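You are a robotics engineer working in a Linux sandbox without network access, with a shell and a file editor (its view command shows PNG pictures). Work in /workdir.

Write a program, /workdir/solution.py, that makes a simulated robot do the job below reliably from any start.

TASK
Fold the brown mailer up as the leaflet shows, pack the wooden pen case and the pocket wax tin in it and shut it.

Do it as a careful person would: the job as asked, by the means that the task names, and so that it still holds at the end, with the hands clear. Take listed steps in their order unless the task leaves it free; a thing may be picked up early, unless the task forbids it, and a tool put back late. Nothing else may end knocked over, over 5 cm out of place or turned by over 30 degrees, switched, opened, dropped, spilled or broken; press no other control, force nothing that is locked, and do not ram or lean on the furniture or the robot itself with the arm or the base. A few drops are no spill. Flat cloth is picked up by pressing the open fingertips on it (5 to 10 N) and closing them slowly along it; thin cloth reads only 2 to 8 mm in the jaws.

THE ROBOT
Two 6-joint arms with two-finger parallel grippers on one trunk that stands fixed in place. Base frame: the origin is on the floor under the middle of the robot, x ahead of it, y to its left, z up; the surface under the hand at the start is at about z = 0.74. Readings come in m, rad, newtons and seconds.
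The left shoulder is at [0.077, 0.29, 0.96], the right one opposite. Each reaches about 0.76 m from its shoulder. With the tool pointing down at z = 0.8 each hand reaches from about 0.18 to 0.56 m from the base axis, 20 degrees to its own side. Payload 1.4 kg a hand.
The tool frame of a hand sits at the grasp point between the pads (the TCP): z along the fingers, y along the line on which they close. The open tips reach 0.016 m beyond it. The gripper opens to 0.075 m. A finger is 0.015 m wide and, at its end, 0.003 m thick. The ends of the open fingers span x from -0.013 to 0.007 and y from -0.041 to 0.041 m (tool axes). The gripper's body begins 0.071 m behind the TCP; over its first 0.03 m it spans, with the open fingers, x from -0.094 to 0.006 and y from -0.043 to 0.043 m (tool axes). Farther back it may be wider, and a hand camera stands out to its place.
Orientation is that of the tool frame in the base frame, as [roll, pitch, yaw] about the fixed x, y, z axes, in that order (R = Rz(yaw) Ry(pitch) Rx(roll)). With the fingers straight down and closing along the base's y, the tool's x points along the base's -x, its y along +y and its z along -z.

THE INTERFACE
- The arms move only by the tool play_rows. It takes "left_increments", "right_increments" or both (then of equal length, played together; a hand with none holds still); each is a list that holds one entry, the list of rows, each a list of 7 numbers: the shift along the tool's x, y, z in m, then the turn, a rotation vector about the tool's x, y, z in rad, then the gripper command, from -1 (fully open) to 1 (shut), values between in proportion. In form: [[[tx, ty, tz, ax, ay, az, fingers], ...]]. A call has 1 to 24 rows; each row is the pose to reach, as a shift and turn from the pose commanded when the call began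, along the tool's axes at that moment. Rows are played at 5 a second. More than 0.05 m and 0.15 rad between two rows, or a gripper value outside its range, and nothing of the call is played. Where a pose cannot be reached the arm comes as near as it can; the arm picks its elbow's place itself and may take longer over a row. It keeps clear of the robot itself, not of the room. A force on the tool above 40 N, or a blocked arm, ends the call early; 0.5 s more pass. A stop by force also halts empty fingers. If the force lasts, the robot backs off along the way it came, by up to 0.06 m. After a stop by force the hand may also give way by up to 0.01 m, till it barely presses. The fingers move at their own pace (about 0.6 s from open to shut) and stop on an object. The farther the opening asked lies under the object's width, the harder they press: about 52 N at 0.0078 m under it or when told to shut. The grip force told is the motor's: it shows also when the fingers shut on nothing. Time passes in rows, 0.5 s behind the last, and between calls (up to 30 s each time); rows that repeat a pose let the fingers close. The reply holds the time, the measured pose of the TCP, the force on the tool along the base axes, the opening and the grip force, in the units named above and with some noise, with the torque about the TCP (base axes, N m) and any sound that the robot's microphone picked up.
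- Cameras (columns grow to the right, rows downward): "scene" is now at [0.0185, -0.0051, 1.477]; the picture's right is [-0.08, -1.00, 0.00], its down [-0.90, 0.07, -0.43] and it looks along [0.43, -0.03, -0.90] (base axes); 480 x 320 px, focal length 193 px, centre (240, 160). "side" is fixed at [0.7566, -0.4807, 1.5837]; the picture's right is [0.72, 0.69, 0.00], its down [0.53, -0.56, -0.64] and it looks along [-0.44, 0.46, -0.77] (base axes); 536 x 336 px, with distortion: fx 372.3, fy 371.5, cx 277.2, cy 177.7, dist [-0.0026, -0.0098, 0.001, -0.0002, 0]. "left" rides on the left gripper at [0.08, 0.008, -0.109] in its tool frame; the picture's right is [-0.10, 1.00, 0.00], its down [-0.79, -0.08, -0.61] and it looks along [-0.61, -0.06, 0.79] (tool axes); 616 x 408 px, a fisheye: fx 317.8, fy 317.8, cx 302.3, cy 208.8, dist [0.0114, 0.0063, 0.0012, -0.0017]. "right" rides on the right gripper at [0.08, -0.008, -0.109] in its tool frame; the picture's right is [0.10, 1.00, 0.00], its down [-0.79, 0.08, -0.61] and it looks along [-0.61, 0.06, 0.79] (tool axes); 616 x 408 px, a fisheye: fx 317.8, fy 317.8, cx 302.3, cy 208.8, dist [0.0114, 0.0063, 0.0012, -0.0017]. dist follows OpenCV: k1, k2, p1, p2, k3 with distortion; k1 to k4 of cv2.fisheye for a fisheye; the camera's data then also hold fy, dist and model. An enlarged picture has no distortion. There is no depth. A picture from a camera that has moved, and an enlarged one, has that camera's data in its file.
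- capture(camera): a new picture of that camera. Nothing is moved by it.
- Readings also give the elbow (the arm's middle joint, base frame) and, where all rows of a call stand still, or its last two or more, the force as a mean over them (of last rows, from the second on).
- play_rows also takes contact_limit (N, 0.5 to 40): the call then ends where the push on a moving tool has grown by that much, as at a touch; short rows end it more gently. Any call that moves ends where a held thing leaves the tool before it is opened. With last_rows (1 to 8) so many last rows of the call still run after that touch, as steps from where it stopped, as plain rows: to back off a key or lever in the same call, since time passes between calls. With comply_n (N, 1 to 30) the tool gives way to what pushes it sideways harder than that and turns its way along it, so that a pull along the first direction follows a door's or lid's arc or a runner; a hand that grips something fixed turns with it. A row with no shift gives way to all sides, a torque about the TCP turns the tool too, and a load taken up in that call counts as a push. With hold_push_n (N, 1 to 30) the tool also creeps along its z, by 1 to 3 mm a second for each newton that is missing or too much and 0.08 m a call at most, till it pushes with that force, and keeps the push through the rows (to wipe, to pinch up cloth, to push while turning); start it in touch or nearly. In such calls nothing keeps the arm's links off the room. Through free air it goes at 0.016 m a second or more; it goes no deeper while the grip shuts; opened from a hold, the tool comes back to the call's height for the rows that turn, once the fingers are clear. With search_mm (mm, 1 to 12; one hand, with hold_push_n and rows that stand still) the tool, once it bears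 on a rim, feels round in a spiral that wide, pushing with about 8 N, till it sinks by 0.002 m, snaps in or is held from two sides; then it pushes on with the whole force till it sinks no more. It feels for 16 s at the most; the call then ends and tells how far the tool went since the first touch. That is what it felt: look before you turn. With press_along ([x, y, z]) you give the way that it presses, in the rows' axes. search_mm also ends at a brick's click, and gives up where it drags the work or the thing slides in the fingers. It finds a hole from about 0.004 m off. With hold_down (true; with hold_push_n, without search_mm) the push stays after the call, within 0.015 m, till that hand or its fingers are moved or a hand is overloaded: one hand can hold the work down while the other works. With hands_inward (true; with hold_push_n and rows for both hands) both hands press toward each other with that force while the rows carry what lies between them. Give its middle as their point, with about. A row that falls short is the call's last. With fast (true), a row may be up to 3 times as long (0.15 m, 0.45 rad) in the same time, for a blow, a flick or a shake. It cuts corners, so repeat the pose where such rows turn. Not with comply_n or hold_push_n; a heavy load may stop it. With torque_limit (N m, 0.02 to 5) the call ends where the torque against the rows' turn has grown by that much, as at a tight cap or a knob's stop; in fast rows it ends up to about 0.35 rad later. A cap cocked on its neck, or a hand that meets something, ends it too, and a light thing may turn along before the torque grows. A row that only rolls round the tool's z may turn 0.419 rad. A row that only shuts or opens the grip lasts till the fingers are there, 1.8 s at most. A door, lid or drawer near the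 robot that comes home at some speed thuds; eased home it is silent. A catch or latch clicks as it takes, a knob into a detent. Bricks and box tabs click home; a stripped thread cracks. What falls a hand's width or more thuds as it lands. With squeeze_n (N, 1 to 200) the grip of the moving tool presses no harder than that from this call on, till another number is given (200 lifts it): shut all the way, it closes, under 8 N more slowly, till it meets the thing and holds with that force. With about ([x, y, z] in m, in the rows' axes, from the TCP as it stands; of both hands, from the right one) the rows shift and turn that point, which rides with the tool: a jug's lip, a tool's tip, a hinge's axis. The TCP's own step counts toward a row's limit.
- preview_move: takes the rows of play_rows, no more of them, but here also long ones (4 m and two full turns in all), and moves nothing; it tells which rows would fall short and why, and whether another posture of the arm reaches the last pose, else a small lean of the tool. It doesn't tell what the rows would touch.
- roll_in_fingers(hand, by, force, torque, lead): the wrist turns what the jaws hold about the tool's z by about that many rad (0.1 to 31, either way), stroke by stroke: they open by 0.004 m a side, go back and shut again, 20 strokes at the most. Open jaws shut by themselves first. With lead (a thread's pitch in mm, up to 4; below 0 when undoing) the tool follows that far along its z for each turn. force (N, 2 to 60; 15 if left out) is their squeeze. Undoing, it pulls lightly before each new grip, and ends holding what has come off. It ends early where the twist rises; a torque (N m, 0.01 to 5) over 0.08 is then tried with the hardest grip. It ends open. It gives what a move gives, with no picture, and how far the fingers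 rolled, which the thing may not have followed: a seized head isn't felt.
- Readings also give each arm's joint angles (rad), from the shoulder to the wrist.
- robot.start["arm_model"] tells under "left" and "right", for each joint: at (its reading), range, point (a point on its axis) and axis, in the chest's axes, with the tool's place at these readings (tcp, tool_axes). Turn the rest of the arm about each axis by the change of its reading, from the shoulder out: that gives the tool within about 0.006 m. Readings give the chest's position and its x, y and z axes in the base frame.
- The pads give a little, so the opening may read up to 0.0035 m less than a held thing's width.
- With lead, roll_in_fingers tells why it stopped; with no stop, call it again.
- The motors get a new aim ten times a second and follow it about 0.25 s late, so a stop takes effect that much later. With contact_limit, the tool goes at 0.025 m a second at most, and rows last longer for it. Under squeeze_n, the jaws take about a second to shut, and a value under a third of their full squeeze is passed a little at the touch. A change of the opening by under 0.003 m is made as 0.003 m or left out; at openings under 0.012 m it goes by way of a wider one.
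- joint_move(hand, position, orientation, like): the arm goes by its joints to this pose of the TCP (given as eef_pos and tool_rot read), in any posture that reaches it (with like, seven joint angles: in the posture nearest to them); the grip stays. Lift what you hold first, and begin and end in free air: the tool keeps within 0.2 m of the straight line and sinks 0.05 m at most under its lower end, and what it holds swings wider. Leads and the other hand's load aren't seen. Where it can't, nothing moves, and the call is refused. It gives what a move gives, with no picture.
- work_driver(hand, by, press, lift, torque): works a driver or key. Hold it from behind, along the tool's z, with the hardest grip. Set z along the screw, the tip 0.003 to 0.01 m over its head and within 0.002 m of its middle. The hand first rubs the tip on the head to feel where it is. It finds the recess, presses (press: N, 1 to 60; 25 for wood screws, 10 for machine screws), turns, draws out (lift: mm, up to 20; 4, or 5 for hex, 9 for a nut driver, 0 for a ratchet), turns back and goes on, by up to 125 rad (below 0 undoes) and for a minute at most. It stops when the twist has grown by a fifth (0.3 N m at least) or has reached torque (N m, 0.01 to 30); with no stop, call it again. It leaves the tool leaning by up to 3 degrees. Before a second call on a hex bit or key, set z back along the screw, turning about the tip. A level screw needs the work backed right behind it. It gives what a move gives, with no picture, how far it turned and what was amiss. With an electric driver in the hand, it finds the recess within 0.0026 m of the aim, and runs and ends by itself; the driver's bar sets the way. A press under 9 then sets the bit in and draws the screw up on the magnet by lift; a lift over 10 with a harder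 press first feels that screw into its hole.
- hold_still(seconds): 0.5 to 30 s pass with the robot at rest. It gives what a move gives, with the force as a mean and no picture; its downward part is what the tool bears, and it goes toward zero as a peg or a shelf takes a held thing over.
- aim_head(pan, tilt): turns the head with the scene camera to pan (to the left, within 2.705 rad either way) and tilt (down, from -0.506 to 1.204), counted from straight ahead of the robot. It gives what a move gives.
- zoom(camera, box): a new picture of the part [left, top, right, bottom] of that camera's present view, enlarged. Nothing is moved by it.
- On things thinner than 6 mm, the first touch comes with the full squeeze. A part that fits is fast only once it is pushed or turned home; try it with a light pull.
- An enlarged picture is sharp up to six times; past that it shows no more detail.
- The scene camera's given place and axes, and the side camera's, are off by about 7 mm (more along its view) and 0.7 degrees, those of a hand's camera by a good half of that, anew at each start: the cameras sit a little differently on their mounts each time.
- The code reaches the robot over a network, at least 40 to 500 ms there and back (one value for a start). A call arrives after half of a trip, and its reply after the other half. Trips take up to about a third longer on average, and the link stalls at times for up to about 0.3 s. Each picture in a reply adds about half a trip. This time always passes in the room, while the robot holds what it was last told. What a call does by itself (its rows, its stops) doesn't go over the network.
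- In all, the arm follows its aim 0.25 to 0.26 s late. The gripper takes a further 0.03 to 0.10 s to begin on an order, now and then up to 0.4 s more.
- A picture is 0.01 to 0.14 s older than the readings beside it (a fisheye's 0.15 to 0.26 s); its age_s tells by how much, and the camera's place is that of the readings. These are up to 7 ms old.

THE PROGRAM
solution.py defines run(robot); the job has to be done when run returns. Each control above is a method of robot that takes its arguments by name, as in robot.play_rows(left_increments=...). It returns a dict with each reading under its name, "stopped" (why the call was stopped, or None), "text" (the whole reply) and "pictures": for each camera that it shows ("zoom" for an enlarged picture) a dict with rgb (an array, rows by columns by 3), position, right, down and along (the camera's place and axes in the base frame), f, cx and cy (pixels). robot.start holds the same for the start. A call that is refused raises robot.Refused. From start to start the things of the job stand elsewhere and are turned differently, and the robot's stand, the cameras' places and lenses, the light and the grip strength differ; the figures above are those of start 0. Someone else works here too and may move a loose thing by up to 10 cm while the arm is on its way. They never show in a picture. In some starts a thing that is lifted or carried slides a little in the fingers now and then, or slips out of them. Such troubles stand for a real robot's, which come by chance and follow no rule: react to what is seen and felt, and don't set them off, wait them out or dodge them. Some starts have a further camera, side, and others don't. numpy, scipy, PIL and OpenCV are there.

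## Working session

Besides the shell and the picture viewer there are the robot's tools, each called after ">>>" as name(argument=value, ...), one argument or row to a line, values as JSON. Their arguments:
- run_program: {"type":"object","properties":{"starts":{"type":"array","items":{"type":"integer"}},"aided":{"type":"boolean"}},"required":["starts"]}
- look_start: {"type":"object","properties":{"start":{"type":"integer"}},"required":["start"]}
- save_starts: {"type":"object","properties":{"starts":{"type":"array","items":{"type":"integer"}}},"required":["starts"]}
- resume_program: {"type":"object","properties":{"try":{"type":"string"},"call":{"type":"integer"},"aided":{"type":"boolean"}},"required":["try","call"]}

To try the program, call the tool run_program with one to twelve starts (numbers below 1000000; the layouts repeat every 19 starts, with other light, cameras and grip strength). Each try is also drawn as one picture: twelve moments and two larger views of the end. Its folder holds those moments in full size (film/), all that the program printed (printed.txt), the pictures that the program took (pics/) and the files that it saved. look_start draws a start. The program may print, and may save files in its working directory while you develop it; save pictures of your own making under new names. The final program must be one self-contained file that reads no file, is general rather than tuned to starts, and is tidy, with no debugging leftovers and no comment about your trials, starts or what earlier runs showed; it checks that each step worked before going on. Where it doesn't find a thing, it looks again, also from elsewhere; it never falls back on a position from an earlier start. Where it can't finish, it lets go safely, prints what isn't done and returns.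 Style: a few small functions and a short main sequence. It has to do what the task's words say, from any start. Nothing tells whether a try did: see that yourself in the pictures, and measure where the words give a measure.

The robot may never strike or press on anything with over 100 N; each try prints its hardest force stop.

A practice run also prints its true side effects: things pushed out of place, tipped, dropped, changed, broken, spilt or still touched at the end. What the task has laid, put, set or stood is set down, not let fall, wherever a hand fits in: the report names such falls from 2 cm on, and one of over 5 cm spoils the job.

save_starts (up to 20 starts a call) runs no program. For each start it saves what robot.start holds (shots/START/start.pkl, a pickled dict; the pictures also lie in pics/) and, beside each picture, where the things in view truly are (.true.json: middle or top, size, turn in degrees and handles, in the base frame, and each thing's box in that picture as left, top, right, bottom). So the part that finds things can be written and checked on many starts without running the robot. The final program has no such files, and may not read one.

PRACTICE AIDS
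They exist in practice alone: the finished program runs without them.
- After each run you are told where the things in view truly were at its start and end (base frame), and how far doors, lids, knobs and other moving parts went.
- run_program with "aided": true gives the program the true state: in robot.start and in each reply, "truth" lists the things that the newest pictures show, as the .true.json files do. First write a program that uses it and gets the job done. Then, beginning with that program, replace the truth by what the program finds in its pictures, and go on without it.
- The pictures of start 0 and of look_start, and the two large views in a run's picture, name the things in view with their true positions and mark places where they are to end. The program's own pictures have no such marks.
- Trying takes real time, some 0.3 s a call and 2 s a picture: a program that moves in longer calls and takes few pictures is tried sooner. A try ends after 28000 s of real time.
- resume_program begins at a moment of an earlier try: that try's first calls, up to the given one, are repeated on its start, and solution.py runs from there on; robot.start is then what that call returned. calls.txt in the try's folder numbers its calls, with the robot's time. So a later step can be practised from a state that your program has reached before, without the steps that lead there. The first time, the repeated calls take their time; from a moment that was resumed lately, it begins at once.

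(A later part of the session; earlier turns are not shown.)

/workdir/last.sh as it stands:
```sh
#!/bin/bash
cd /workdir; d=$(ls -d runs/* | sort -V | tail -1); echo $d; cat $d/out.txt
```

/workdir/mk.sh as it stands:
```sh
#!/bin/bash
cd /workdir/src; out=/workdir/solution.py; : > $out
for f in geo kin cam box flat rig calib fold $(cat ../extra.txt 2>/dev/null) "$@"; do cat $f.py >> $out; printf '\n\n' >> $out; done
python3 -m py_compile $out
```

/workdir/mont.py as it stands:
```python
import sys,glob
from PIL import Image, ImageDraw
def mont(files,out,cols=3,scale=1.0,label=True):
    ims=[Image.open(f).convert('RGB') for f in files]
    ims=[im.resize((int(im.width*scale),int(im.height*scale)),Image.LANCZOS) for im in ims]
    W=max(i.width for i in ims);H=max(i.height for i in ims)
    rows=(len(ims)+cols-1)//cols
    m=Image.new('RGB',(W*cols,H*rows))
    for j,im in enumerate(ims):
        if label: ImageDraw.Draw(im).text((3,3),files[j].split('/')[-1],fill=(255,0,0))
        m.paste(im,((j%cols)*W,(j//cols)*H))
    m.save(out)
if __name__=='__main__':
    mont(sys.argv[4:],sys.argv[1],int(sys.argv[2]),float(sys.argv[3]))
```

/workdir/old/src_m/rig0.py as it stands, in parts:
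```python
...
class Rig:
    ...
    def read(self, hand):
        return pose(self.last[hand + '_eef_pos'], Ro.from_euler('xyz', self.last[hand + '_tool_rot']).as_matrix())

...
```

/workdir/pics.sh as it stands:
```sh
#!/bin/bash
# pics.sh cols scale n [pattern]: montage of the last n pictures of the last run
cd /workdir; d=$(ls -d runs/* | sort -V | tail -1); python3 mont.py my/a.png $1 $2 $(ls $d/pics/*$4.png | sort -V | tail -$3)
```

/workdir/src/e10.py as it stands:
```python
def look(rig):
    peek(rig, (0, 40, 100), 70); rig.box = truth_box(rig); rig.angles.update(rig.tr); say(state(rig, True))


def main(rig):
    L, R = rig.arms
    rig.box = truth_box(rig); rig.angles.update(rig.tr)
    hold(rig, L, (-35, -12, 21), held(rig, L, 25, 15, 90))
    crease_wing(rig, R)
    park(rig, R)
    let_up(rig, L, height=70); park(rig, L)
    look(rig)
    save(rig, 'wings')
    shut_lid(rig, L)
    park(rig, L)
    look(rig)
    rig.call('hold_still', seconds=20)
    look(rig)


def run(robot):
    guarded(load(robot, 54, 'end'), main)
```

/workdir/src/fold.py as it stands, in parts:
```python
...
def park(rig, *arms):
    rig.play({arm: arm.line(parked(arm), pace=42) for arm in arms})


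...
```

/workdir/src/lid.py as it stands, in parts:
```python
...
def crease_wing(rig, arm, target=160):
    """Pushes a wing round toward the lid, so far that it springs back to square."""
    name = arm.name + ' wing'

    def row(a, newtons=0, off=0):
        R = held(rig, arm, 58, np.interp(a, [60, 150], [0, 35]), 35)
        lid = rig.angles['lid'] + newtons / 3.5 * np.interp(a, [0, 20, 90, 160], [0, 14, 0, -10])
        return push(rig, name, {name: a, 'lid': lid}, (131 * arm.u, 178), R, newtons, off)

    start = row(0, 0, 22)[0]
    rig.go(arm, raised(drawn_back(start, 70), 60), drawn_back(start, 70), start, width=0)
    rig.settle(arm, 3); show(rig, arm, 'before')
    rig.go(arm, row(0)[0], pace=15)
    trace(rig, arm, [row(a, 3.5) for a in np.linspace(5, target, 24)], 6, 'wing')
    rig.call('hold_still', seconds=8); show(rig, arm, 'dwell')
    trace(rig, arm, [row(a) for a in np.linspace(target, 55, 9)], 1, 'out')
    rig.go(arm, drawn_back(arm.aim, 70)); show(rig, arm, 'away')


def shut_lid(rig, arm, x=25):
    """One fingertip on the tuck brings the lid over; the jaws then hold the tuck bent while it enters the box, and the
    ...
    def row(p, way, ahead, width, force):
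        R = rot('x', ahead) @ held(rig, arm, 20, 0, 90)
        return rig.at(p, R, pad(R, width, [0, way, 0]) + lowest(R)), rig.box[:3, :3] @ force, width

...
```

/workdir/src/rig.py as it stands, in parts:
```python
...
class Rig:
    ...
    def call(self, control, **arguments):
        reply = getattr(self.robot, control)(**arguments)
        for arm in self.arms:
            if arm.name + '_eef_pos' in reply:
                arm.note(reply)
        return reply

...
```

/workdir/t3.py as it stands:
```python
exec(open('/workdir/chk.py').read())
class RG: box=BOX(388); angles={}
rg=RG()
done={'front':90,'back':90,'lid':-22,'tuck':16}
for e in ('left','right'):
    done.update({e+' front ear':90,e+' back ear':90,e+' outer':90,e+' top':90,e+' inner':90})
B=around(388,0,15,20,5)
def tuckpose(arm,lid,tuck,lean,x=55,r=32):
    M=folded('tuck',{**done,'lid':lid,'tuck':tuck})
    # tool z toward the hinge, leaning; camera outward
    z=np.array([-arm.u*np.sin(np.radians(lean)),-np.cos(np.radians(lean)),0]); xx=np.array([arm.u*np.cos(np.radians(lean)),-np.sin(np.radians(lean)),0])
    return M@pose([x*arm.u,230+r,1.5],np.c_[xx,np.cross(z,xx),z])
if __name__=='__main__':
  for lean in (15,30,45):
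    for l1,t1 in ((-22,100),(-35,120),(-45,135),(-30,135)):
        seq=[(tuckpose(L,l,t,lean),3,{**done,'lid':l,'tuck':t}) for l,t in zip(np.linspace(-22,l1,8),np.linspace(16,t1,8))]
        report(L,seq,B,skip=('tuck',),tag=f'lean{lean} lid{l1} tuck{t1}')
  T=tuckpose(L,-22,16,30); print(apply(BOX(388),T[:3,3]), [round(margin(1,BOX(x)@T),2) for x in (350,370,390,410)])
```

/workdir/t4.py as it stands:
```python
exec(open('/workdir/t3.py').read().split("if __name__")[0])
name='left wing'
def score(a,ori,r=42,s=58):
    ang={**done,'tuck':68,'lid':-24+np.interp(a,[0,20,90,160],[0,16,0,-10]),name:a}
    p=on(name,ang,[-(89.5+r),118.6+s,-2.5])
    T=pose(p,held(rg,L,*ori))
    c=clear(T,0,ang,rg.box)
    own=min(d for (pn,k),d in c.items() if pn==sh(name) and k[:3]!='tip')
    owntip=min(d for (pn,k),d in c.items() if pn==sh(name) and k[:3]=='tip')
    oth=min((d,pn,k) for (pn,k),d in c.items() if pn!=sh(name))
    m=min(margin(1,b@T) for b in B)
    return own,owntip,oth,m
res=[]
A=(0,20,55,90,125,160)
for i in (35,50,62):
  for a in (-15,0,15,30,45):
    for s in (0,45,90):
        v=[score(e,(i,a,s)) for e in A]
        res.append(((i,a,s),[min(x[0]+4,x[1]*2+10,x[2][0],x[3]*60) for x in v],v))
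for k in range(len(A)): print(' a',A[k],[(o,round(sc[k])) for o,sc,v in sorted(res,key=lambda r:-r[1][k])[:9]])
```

>>> resume_program(
  try="runs/054_start1",
  call=441,
  aided=true,
)

```text
start 1: the program ran to its end; ended at 929 s after 50 calls; force stops 0; side effects: none; picture: runs/056_start1/film.png
truly, at the start (base frame, m): brown mailer middle [0.46, -0.001, 0.741], turned -90.0 degrees; wooden pen case middle [0.541, -0.45, 0.749], turned -139.0 degrees; brown mailer inside top [0.464, -0.001, 0.743], turned -90.0 degrees; pocket wax tin middle [0.59, 0.239, 0.749], turned 50.0 degrees; brown mailer left inner wall middle [0.46, 0.197, 0.741], turned to 0.0 degrees (shut 90.0, open 0.0); brown mailer left wall top middle [0.46, 0.164, 0.741], turned to 0.0 degrees (shut 90.0, open 0.0); brown mailer left front ear middle [0.373, 0.121, 0.741], turned to -0.0 degrees (shut 90.0, open 0.0); brown mailer right inner wall middle [0.46, -0.2, 0.741], turned to 0.0 degrees (shut 90.0, open 0.0); brown mailer left outer wall middle [0.46, 0.13, 0.741], turned to -0.0 degrees (shut 90.0, open 0.0)
truly, at the end (base frame, m): brown mailer middle [0.346, 0.005, 0.741], turned -88.0 degrees; wooden pen case middle [0.383, 0.004, 0.752], turned -88.0 degrees; brown mailer inside top [0.35, 0.005, 0.743], turned -88.0 degrees; pocket wax tin middle [0.339, 0.031, 0.752], turned 57.0 degrees; brown mailer right lid wing middle [0.38, -0.106, 0.853], turned to -1.3 degrees (shut 90.0, open 0.0); brown mailer left lid wing middle [0.353, 0.095, 0.842], turned to 89.6 degrees (shut 90.0, open 0.0); brown mailer left wall top middle [0.343, 0.103, 0.802], turned to 92.0 degrees (shut 90.0, open 0.0); brown mailer right wall top middle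 [0.349, -0.092, 0.803], turned to 88.7 degrees (shut 90.0, open 0.0); brown mailer left outer wall middle [0.342, 0.106, 0.772], turned to 89.6 degrees (shut 90.0, open 0.0); brown mailer right outer wall middle [0.349, -0.096, 0.772], turned to 89.6 degrees (shut 90.0, open 0.0); brown mailer left inner wall middle [0.343, 0.099, 0.772], turned to 87.3 degrees (shut 90.0, open 0.0); brown mailer right inner wall middle [0.349, -0.089, 0.773], turned to 90.6 degrees (shut 90.0, open 0.0); brown mailer right back ear middle [0.381, -0.091, 0.77], turned to 89.5 degrees (shut 90.0, open 0.0); brown mailer tuck flap middle [0.325, 0.005, 0.893], turned to 80.6 degrees (shut 90.0, open 0.0); brown mailer lid middle [0.376, 0.006, 0.852], turned to 26.6 degrees (shut 90.0, open 0.0); brown mailer front wall middle [0.288, 0.003, 0.772], turned to 89.8 degrees (shut 90.0, open 0.0)
truly, parts that move: brown mailer left inner wall turns from 90 (shut) to 0 (open) degrees: 0 at the start, 0 to 87.3 on the way, 87.3 at the end; brown mailer left wall top turns from 90 (shut) to 0 (open) degrees: 0 at the start, 0 to 92.1 on the way, 92 at the end; brown mailer left front ear turns from 90 (shut) to 0 (open) degrees: -0 at the start, -0 to -0 on the way, -0 at the end; brown mailer right inner wall turns from 90 (shut) to 0 (open) degrees: 0 at the start, 0 to 95.2 on the way, 90.6 at the end; brown mailer left outer wall turns from 90 (shut) to 0 (open) degrees: -0 at the start, -0 to 89.6 on the way, 89.6 at the end; brown mailer right wall top turns from 90 (shut) to 0 (open) degrees: 84.1 at the start, 84.1 to 88.7 on the way, 88.7 at the end; brown mailer left lid wing turns from 90 (shut) to 0 (open) degrees: 89.7 at the start, 89.6 to 89.7 on the way, 89.6 at the end;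 brown mailer right lid wing turns from 90 (shut) to 0 (open) degrees: -1.3 at the start, -11.3 to 12.3 on the way, -1.3 at the end
```

```bash
cd /workdir; ./last.sh; ./pics.sh 3 1 3
```

```text
runs/056_start1
446 hold l -32,-15,21 e -2,-3,-3 F -4,-1,26 w0 g42  box+0,+0,-0
448 before r 129,107,107 e -2,2,0 F 1,7,0 w0 g44  box+0,+0,-0
450 wing r 126,58,118 e -3,3,-6 F 2,9,-2 w0 g44 back=91 lid=-7 rw=12 box+0,+0,-0
451 wing r 114,51,126 e -4,6,-2 F 3,10,-2 w0 g43 lid=4 rw=11 box+0,+0,-0
452 wing r 96,44,138 e -5,2,5 F 3,7,0 w0 g44 lid=12 rw=6 box+0,+0,-0
453 wing r 77,53,143 e -5,6,9 F 1,6,0 w0 g44 rw=4 box+0,+0,-0
454 wing r 64,69,140 e -1,10,10 F 1,6,1 w0 g44 rw=2 box+0,+0,-0
455 wing r 58,92,130 e 6,16,8 F 4,-3,3 w0 g44  box+0,+0,-0
456 dwell r 58,93,129 e 6,17,7 F 3,-4,2 w0 g44  box+0,+0,-0
457 out r 117,59,130 e 0,6,0 F -1,-8,0 w0 g43 lid=4 box+2,-3,-3
458 away r 179,61,169 e 4,9,3 F -2,-7,0 w0 g44  box+2,-3,-3
ri=95 li=87 rfe~90 rt=84 lt=92 lfe~90 ro=90 lo=90 rbe=90 lbe=90 front=90 back~91 lw=90 tuck=62 box+0,+0,+0
STATE wings call 462
466 over l -20,59,215 e -1,0,-1 F 4,7,3 w70 g0  box+0,+0,+0
468 over l -18,40,179 e 1,-3,-5 F 2,5,3 w70 g0 lid=8 tuck=81 box+0,+0,+0
469 over l -19,23,156 e 0,-3,-9 F 4,7,2 w67 g0 lid=18 tuck=99 box+0,+0,+0
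470 over l -21,10,139 e -3,-3,-7 F 4,5,3 w60 g0 lid=20 tuck=110 box-1,+0,+0
471 over l -23,11,126 e -5,5,-4 F 3,5,4 w48 g2 tuck=125 box-1,+2,-1
472 STOPPED stopped in row 4 (left hand): the held thing left the tool; the commanded pose is now the measured one
474 bent l -22,-8,121 e -4,1,-1 F 3,6,2 w36 g2 lid=28 tuck=138 box-1,-13,+1
475 bent l -22,-17,113 e -3,2,2 F 2,4,3 w36 g2 lid=37 box-1,-13,+1
476 bent l -22,-23,104 e -3,3,6 F 2,2,3 w36 g2 lid=45 rw=-5 box-1,-13,+1
477 bent l -21,-29,86 e -3,2,3 F -1,-1,7 w36 g3 ri=91 rt=88 lid=58 rw=-11 tuck=140 box-1,-13,+1
478 open l -18,-25,94 e 0,14,11 F -1,0,0 w51 g5 lid=46 rw=-2 tuck=123 box+1,-12,+1
479 open l -14,-24,99 e 4,26,10 F -3,-2,5 w71 g5 lid=36 tuck=96 box+3,-13,+2
480 down l -13,-24,93 e 6,31,18 F -2,1,12 w71 g6 lid=38 tuck=101 box+3,-13,+2
481 down l -12,-19,82 e 7,38,22 F -3,2,12 w71 g5 lid=42 tuck=111 box+3,-13,+2
482 home l -13,-20,79 e 5,36,20 F -4,2,15 w71 g7  box+3,-13,+2
483 home l -13,-18,74 e 6,38,15 F -3,2,17 w71 g7 lid=45 tuck=116 box+3,-13,+2
485 STOPPED stopped in row 5 (left hand): the held thing left the tool; the commanded pose is now the measured one
487 away l -23,-50,130 e -4,7,0 F -1,0,-3 w70 g0 lid=25 tuck=81 box-3,-42,+2
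ri=91 li=87 rfe~90 rt=89 lt=92 lfe~90 ro=90 lo=90 rbe=90 lbe=90 front~90 back~91 lid=27 lw=90 tuck=81 box+0,+0,-0
ri=91 li=87 rfe~90 rt=89 lt=92 lfe~90 ro=90 lo=90 rbe=90 lbe=90 front~90 back~91 lid=27 lw=90 tuck=81 box+0,+0,-0
ri=91 li=87 rfe~90 rt=89 lt=92 lfe~90 ro=90 lo=90 rbe=90 lbe=90 front~90 back~91 lid=27 lw=90 tuck=81 box+0,+0,-0
STATE end call 491
```

View /workdir/my/a.png

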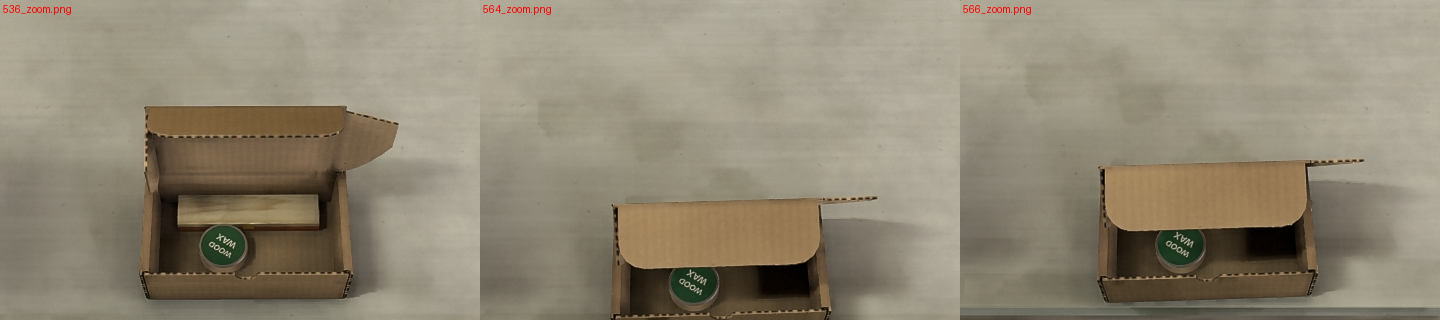

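```bash
cd /workdir; sed -i 's/def score(a,ori,r=42,s=58)/def score(a,ori,r=30,s=34)/; s/\[0,16,0,-10\]/[0,10,0,-8]/; s/for s in (0,45,90)/for s in (-20,0,20,45,90)/' t4.py; python3 t4.py
```

```text
 a 0 [((35, 45, 90), 4), ((35, 45, 45), 4), ((50, 45, 45), 4), ((35, 45, 0), 4), ((62, 45, 90), 4), ((50, 30, 90), 3), ((50, 45, 90), 3), ((35, 45, 20), 3), ((35, 30, 90), 3)]
 a 20 [((62, 0, 45), 5), ((62, 0, -20), 4), ((62, 0, 20), 4), ((35, 45, 90), 3), ((35, 45, 45), 3), ((62, 45, 90), 3), ((62, 0, 0), 3), ((50, 0, -20), 2), ((50, 45, 90), 2)]
 a 55 [((62, 0, 45), 11), ((62, 15, 45), 10), ((50, 0, 45), 9), ((62, 0, 20), 9), ((50, 0, 20), 9), ((50, 15, 45), 8), ((62, 30, 45), 8), ((62, 0, 0), 7), ((62, 15, 20), 7)]
 a 90 [((62, 0, 0), 12), ((50, 15, 20), 11), ((62, 15, 20), 11), ((50, 0, 0), 11), ((62, 15, 45), 11), ((62, 30, 45), 11), ((62, 0, 20), 11), ((62, 0, 45), 11), ((50, 0, 20), 11)]
 a 125 [((62, 30, 0), 14), ((62, 30, 20), 13), ((62, 30, 45), 13), ((62, 30, 90), 13), ((62, 30, -20), 13), ((50, 45, 45), 13), ((50, 30, 0), 12), ((62, 45, 90), 12), ((62, 45, 45), 12)]
 a 160 [((35, 45, 45), 9), ((35, 45, 20), 9), ((35, 45, -20), 8), ((50, 30, 45), 8), ((62, 30, 45), 8), ((50, 45, 45), 8), ((35, 30, -20), 8), ((62, 45, 45), 8), ((35, 45, 0), 8)]
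```

```bash
cd /workdir; python3 - <<'E'
s=open('/workdir/src/lid.py').read()
s=s.replace("newtons / 3.5 * np.interp(a, [0, 20, 90, 160], [0, 14, 0, -10])","newtons / 4.5 * np.interp(a, [0, 15, 90, 160], [0, 12, 0, -9])").replace("(131 * arm.u, 178)","(122 * arm.u, 155)").replace("row(a, 3.5) for a in np.linspace(5, target, 24)","row(a, 4.5) for a in np.linspace(5, target, 24)")
open('/workdir/src/lid.py','w').write(s)
s=open('/workdir/src/e10.py').read()
s=s.replace("    shut_lid(rig, L)\n    park(rig, L)\n    look(rig)\n    rig.call('hold_still', seconds=20)\n    look(rig)\n","")
open('/workdir/src/e10.py','w').write(s)
E
./mk.sh dbg e10
```

```text
(no output)
```

>>> resume_program(
  try="runs/054_start1",
  call=441,
  aided=true,
)

```text
start 1: the program ran to its end; ended at 861 s after 23 calls; force stops 0; side effects: none; picture: runs/057_start1/film.png
truly, at the start (base frame, m): brown mailer middle [0.46, -0.001, 0.741], turned -90.0 degrees; wooden pen case middle [0.541, -0.45, 0.749], turned -139.0 degrees; brown mailer inside top [0.464, -0.001, 0.743], turned -90.0 degrees; pocket wax tin middle [0.59, 0.239, 0.749], turned 50.0 degrees; brown mailer left inner wall middle [0.46, 0.197, 0.741], turned to 0.0 degrees (shut 90.0, open 0.0); brown mailer left wall top middle [0.46, 0.164, 0.741], turned to 0.0 degrees (shut 90.0, open 0.0); brown mailer left front ear middle [0.373, 0.121, 0.741], turned to -0.0 degrees (shut 90.0, open 0.0); brown mailer right inner wall middle [0.46, -0.2, 0.741], turned to 0.0 degrees (shut 90.0, open 0.0); brown mailer left outer wall middle [0.46, 0.13, 0.741], turned to -0.0 degrees (shut 90.0, open 0.0)
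truly, at the end (base frame, m): brown mailer middle [0.391, 0.004, 0.741], turned -87.0 degrees; wooden pen case middle [0.428, 0.004, 0.752], turned -86.0 degrees; brown mailer inside top [0.395, 0.005, 0.743], turned -87.0 degrees; pocket wax tin middle [0.384, 0.028, 0.752], turned 60.0 degrees; brown mailer right lid wing middle [0.444, -0.103, 0.859], turned to 21.2 degrees (shut 90.0, open 0.0); brown mailer left lid wing middle [0.419, 0.096, 0.859], turned to 89.7 degrees (shut 90.0, open 0.0); brown mailer left wall top middle [0.386, 0.102, 0.802], turned to 92.0 degrees (shut 90.0, open 0.0); brown mailer right wall top middle [0.396, -0.093, 0.803], turned to 84.1 degrees (shut 90.0, open 0.0); brown mailer left outer wall middle [0.386, 0.105, 0.772], turned to 89.6 degrees (shut 90.0, open 0.0); brown mailer right outer wall middle [0.397, -0.097, 0.772], turned to 89.6 degrees (shut 90.0, open 0.0); brown mailer left inner wall middle [0.386, 0.098, 0.772], turned to 87.3 degrees (shut 90.0, open 0.0); brown mailer right inner wall middle [0.396, -0.089, 0.773], turned to 95.2 degrees (shut 90.0, open 0.0); brown mailer right back ear middle [0.428, -0.091, 0.77], turned to 89.5 degrees (shut 90.0, open 0.0); brown mailer tuck flap middle [0.42, 0.006, 0.926], turned to 63.0 degrees (shut 90.0, open 0.0); brown mailer lid middle [0.446, 0.007, 0.858], turned to 0.6 degrees (shut 90.0, open 0.0); brown mailer front wall middle [0.334, 0.001, 0.772], turned to 89.8 degrees (shut 90.0, open 0.0)
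truly, parts that move: brown mailer left inner wall turns from 90 (shut) to 0 (open) degrees: 0 at the start, 0 to 87.3 on the way, 87.3 at the end; brown mailer left wall top turns from 90 (shut) to 0 (open) degrees: 0 at the start, 0 to 92.1 on the way, 92 at the end; brown mailer left front ear turns from 90 (shut) to 0 (open) degrees: -0 at the start, -0 to -0 on the way, -0 at the end; brown mailer right inner wall turns from 90 (shut) to 0 (open) degrees: 0 at the start, 0 to 95.2 on the way, 95.2 at the end; brown mailer left outer wall turns from 90 (shut) to 0 (open) degrees: -0 at the start, -0 to 89.6 on the way, 89.6 at the end; brown mailer right wall top turns from 90 (shut) to 0 (open) degrees: 84.1 at the start, 84.1 to 84.1 on the way, 84.1 at the end; brown mailer left lid wing turns from 90 (shut) to 0 (open) degrees: 89.7 at the start, 89.7 to 89.7 on the way, 89.7 at the end; brown mailer right lid wing turns from 90 (shut) to 0 (open) degrees: -1.3 at the start, -1.3 to 38.4 on the way, 21.2 at the end
```

```bash
cd /workdir; ./last.sh
```

```text
runs/057_start1
446 hold l -31,-14,22 e -2,-2,-3 F -5,-1,26 w0 g42  box+0,+0,-0
450 before r 121,98,88 e -1,1,2 F -1,-1,-3 w0 g44  box+0,+0,-0
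452 wing r 117,59,100 e -4,3,-1 F 4,9,-2 w0 g44 back=91 rw=13 box+0,+0,-0
453 wing r 107,56,108 e -6,9,4 F 3,9,-2 w0 g44 rw=12 box+0,+0,-0
454 wing r 93,49,117 e -6,6,10 F 3,9,0 w0 g44 lid=12 rw=10 box+0,+0,-0
455 wing r 83,52,118 e -1,8,9 F 4,8,-1 w0 g43 rw=25 box+0,+0,-0
456 wing r 77,68,117 e 6,15,10 F 4,6,-1 w0 g43 rw=35 box+0,+0,-0
457 wing r 76,90,116 e 15,25,15 F 9,-5,8 w0 g44 lid=10 rw=38 box+0,+0,-0
458 dwell r 76,93,117 e 15,28,16 F 8,-6,7 w0 g44  box+0,+0,-0
459 out r 111,57,105 e 0,6,-1 F -2,-7,1 w0 g43 rw=21 box+0,+0,-0
460 away r 174,58,144 e 3,7,2 F -2,-7,0 w0 g43 lid=4 box+0,+0,-0
ri=95 li=87 rfe~90 rt=84 lt=92 lfe~90 ro=90 lo=90 rbe=90 lbe=90 front~90 back~91 lw=90 rw=21 tuck=63 box+0,+0,-0
STATE wings call 464
ri=95 li=87 rfe~90 rt=84 lt=92 lfe~90 ro=90 lo=90 rbe=90 lbe=90 front~90 back~91 lw=90 rw=21 tuck=63 box+0,+0,-0
STATE end call 464
```

```bash
cd /workdir; ls; wc -l src/*
```

```text
__pycache__
chk.py
dev.py
extra.txt
last.sh
mk.sh
mont.py
my
old
pics
pics.sh
runs
shots
solution.py
src
start0
t1.py
t2.py
t3.py
t4.py
   47 src/box.py
   49 src/calib.py
   28 src/cam.py
  109 src/dbg.py
   17 src/e10.py
   36 src/e11.py
   31 src/e5.py
   21 src/e6.py
   13 src/e7.py
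   28 src/e8.py
   23 src/e9.py
   95 src/flat.py
  309 src/fold.py
   73 src/geo.py
   57 src/kin.py
   76 src/lid.py
   22 src/pack.py
  134 src/rig.py
 1168 total
```

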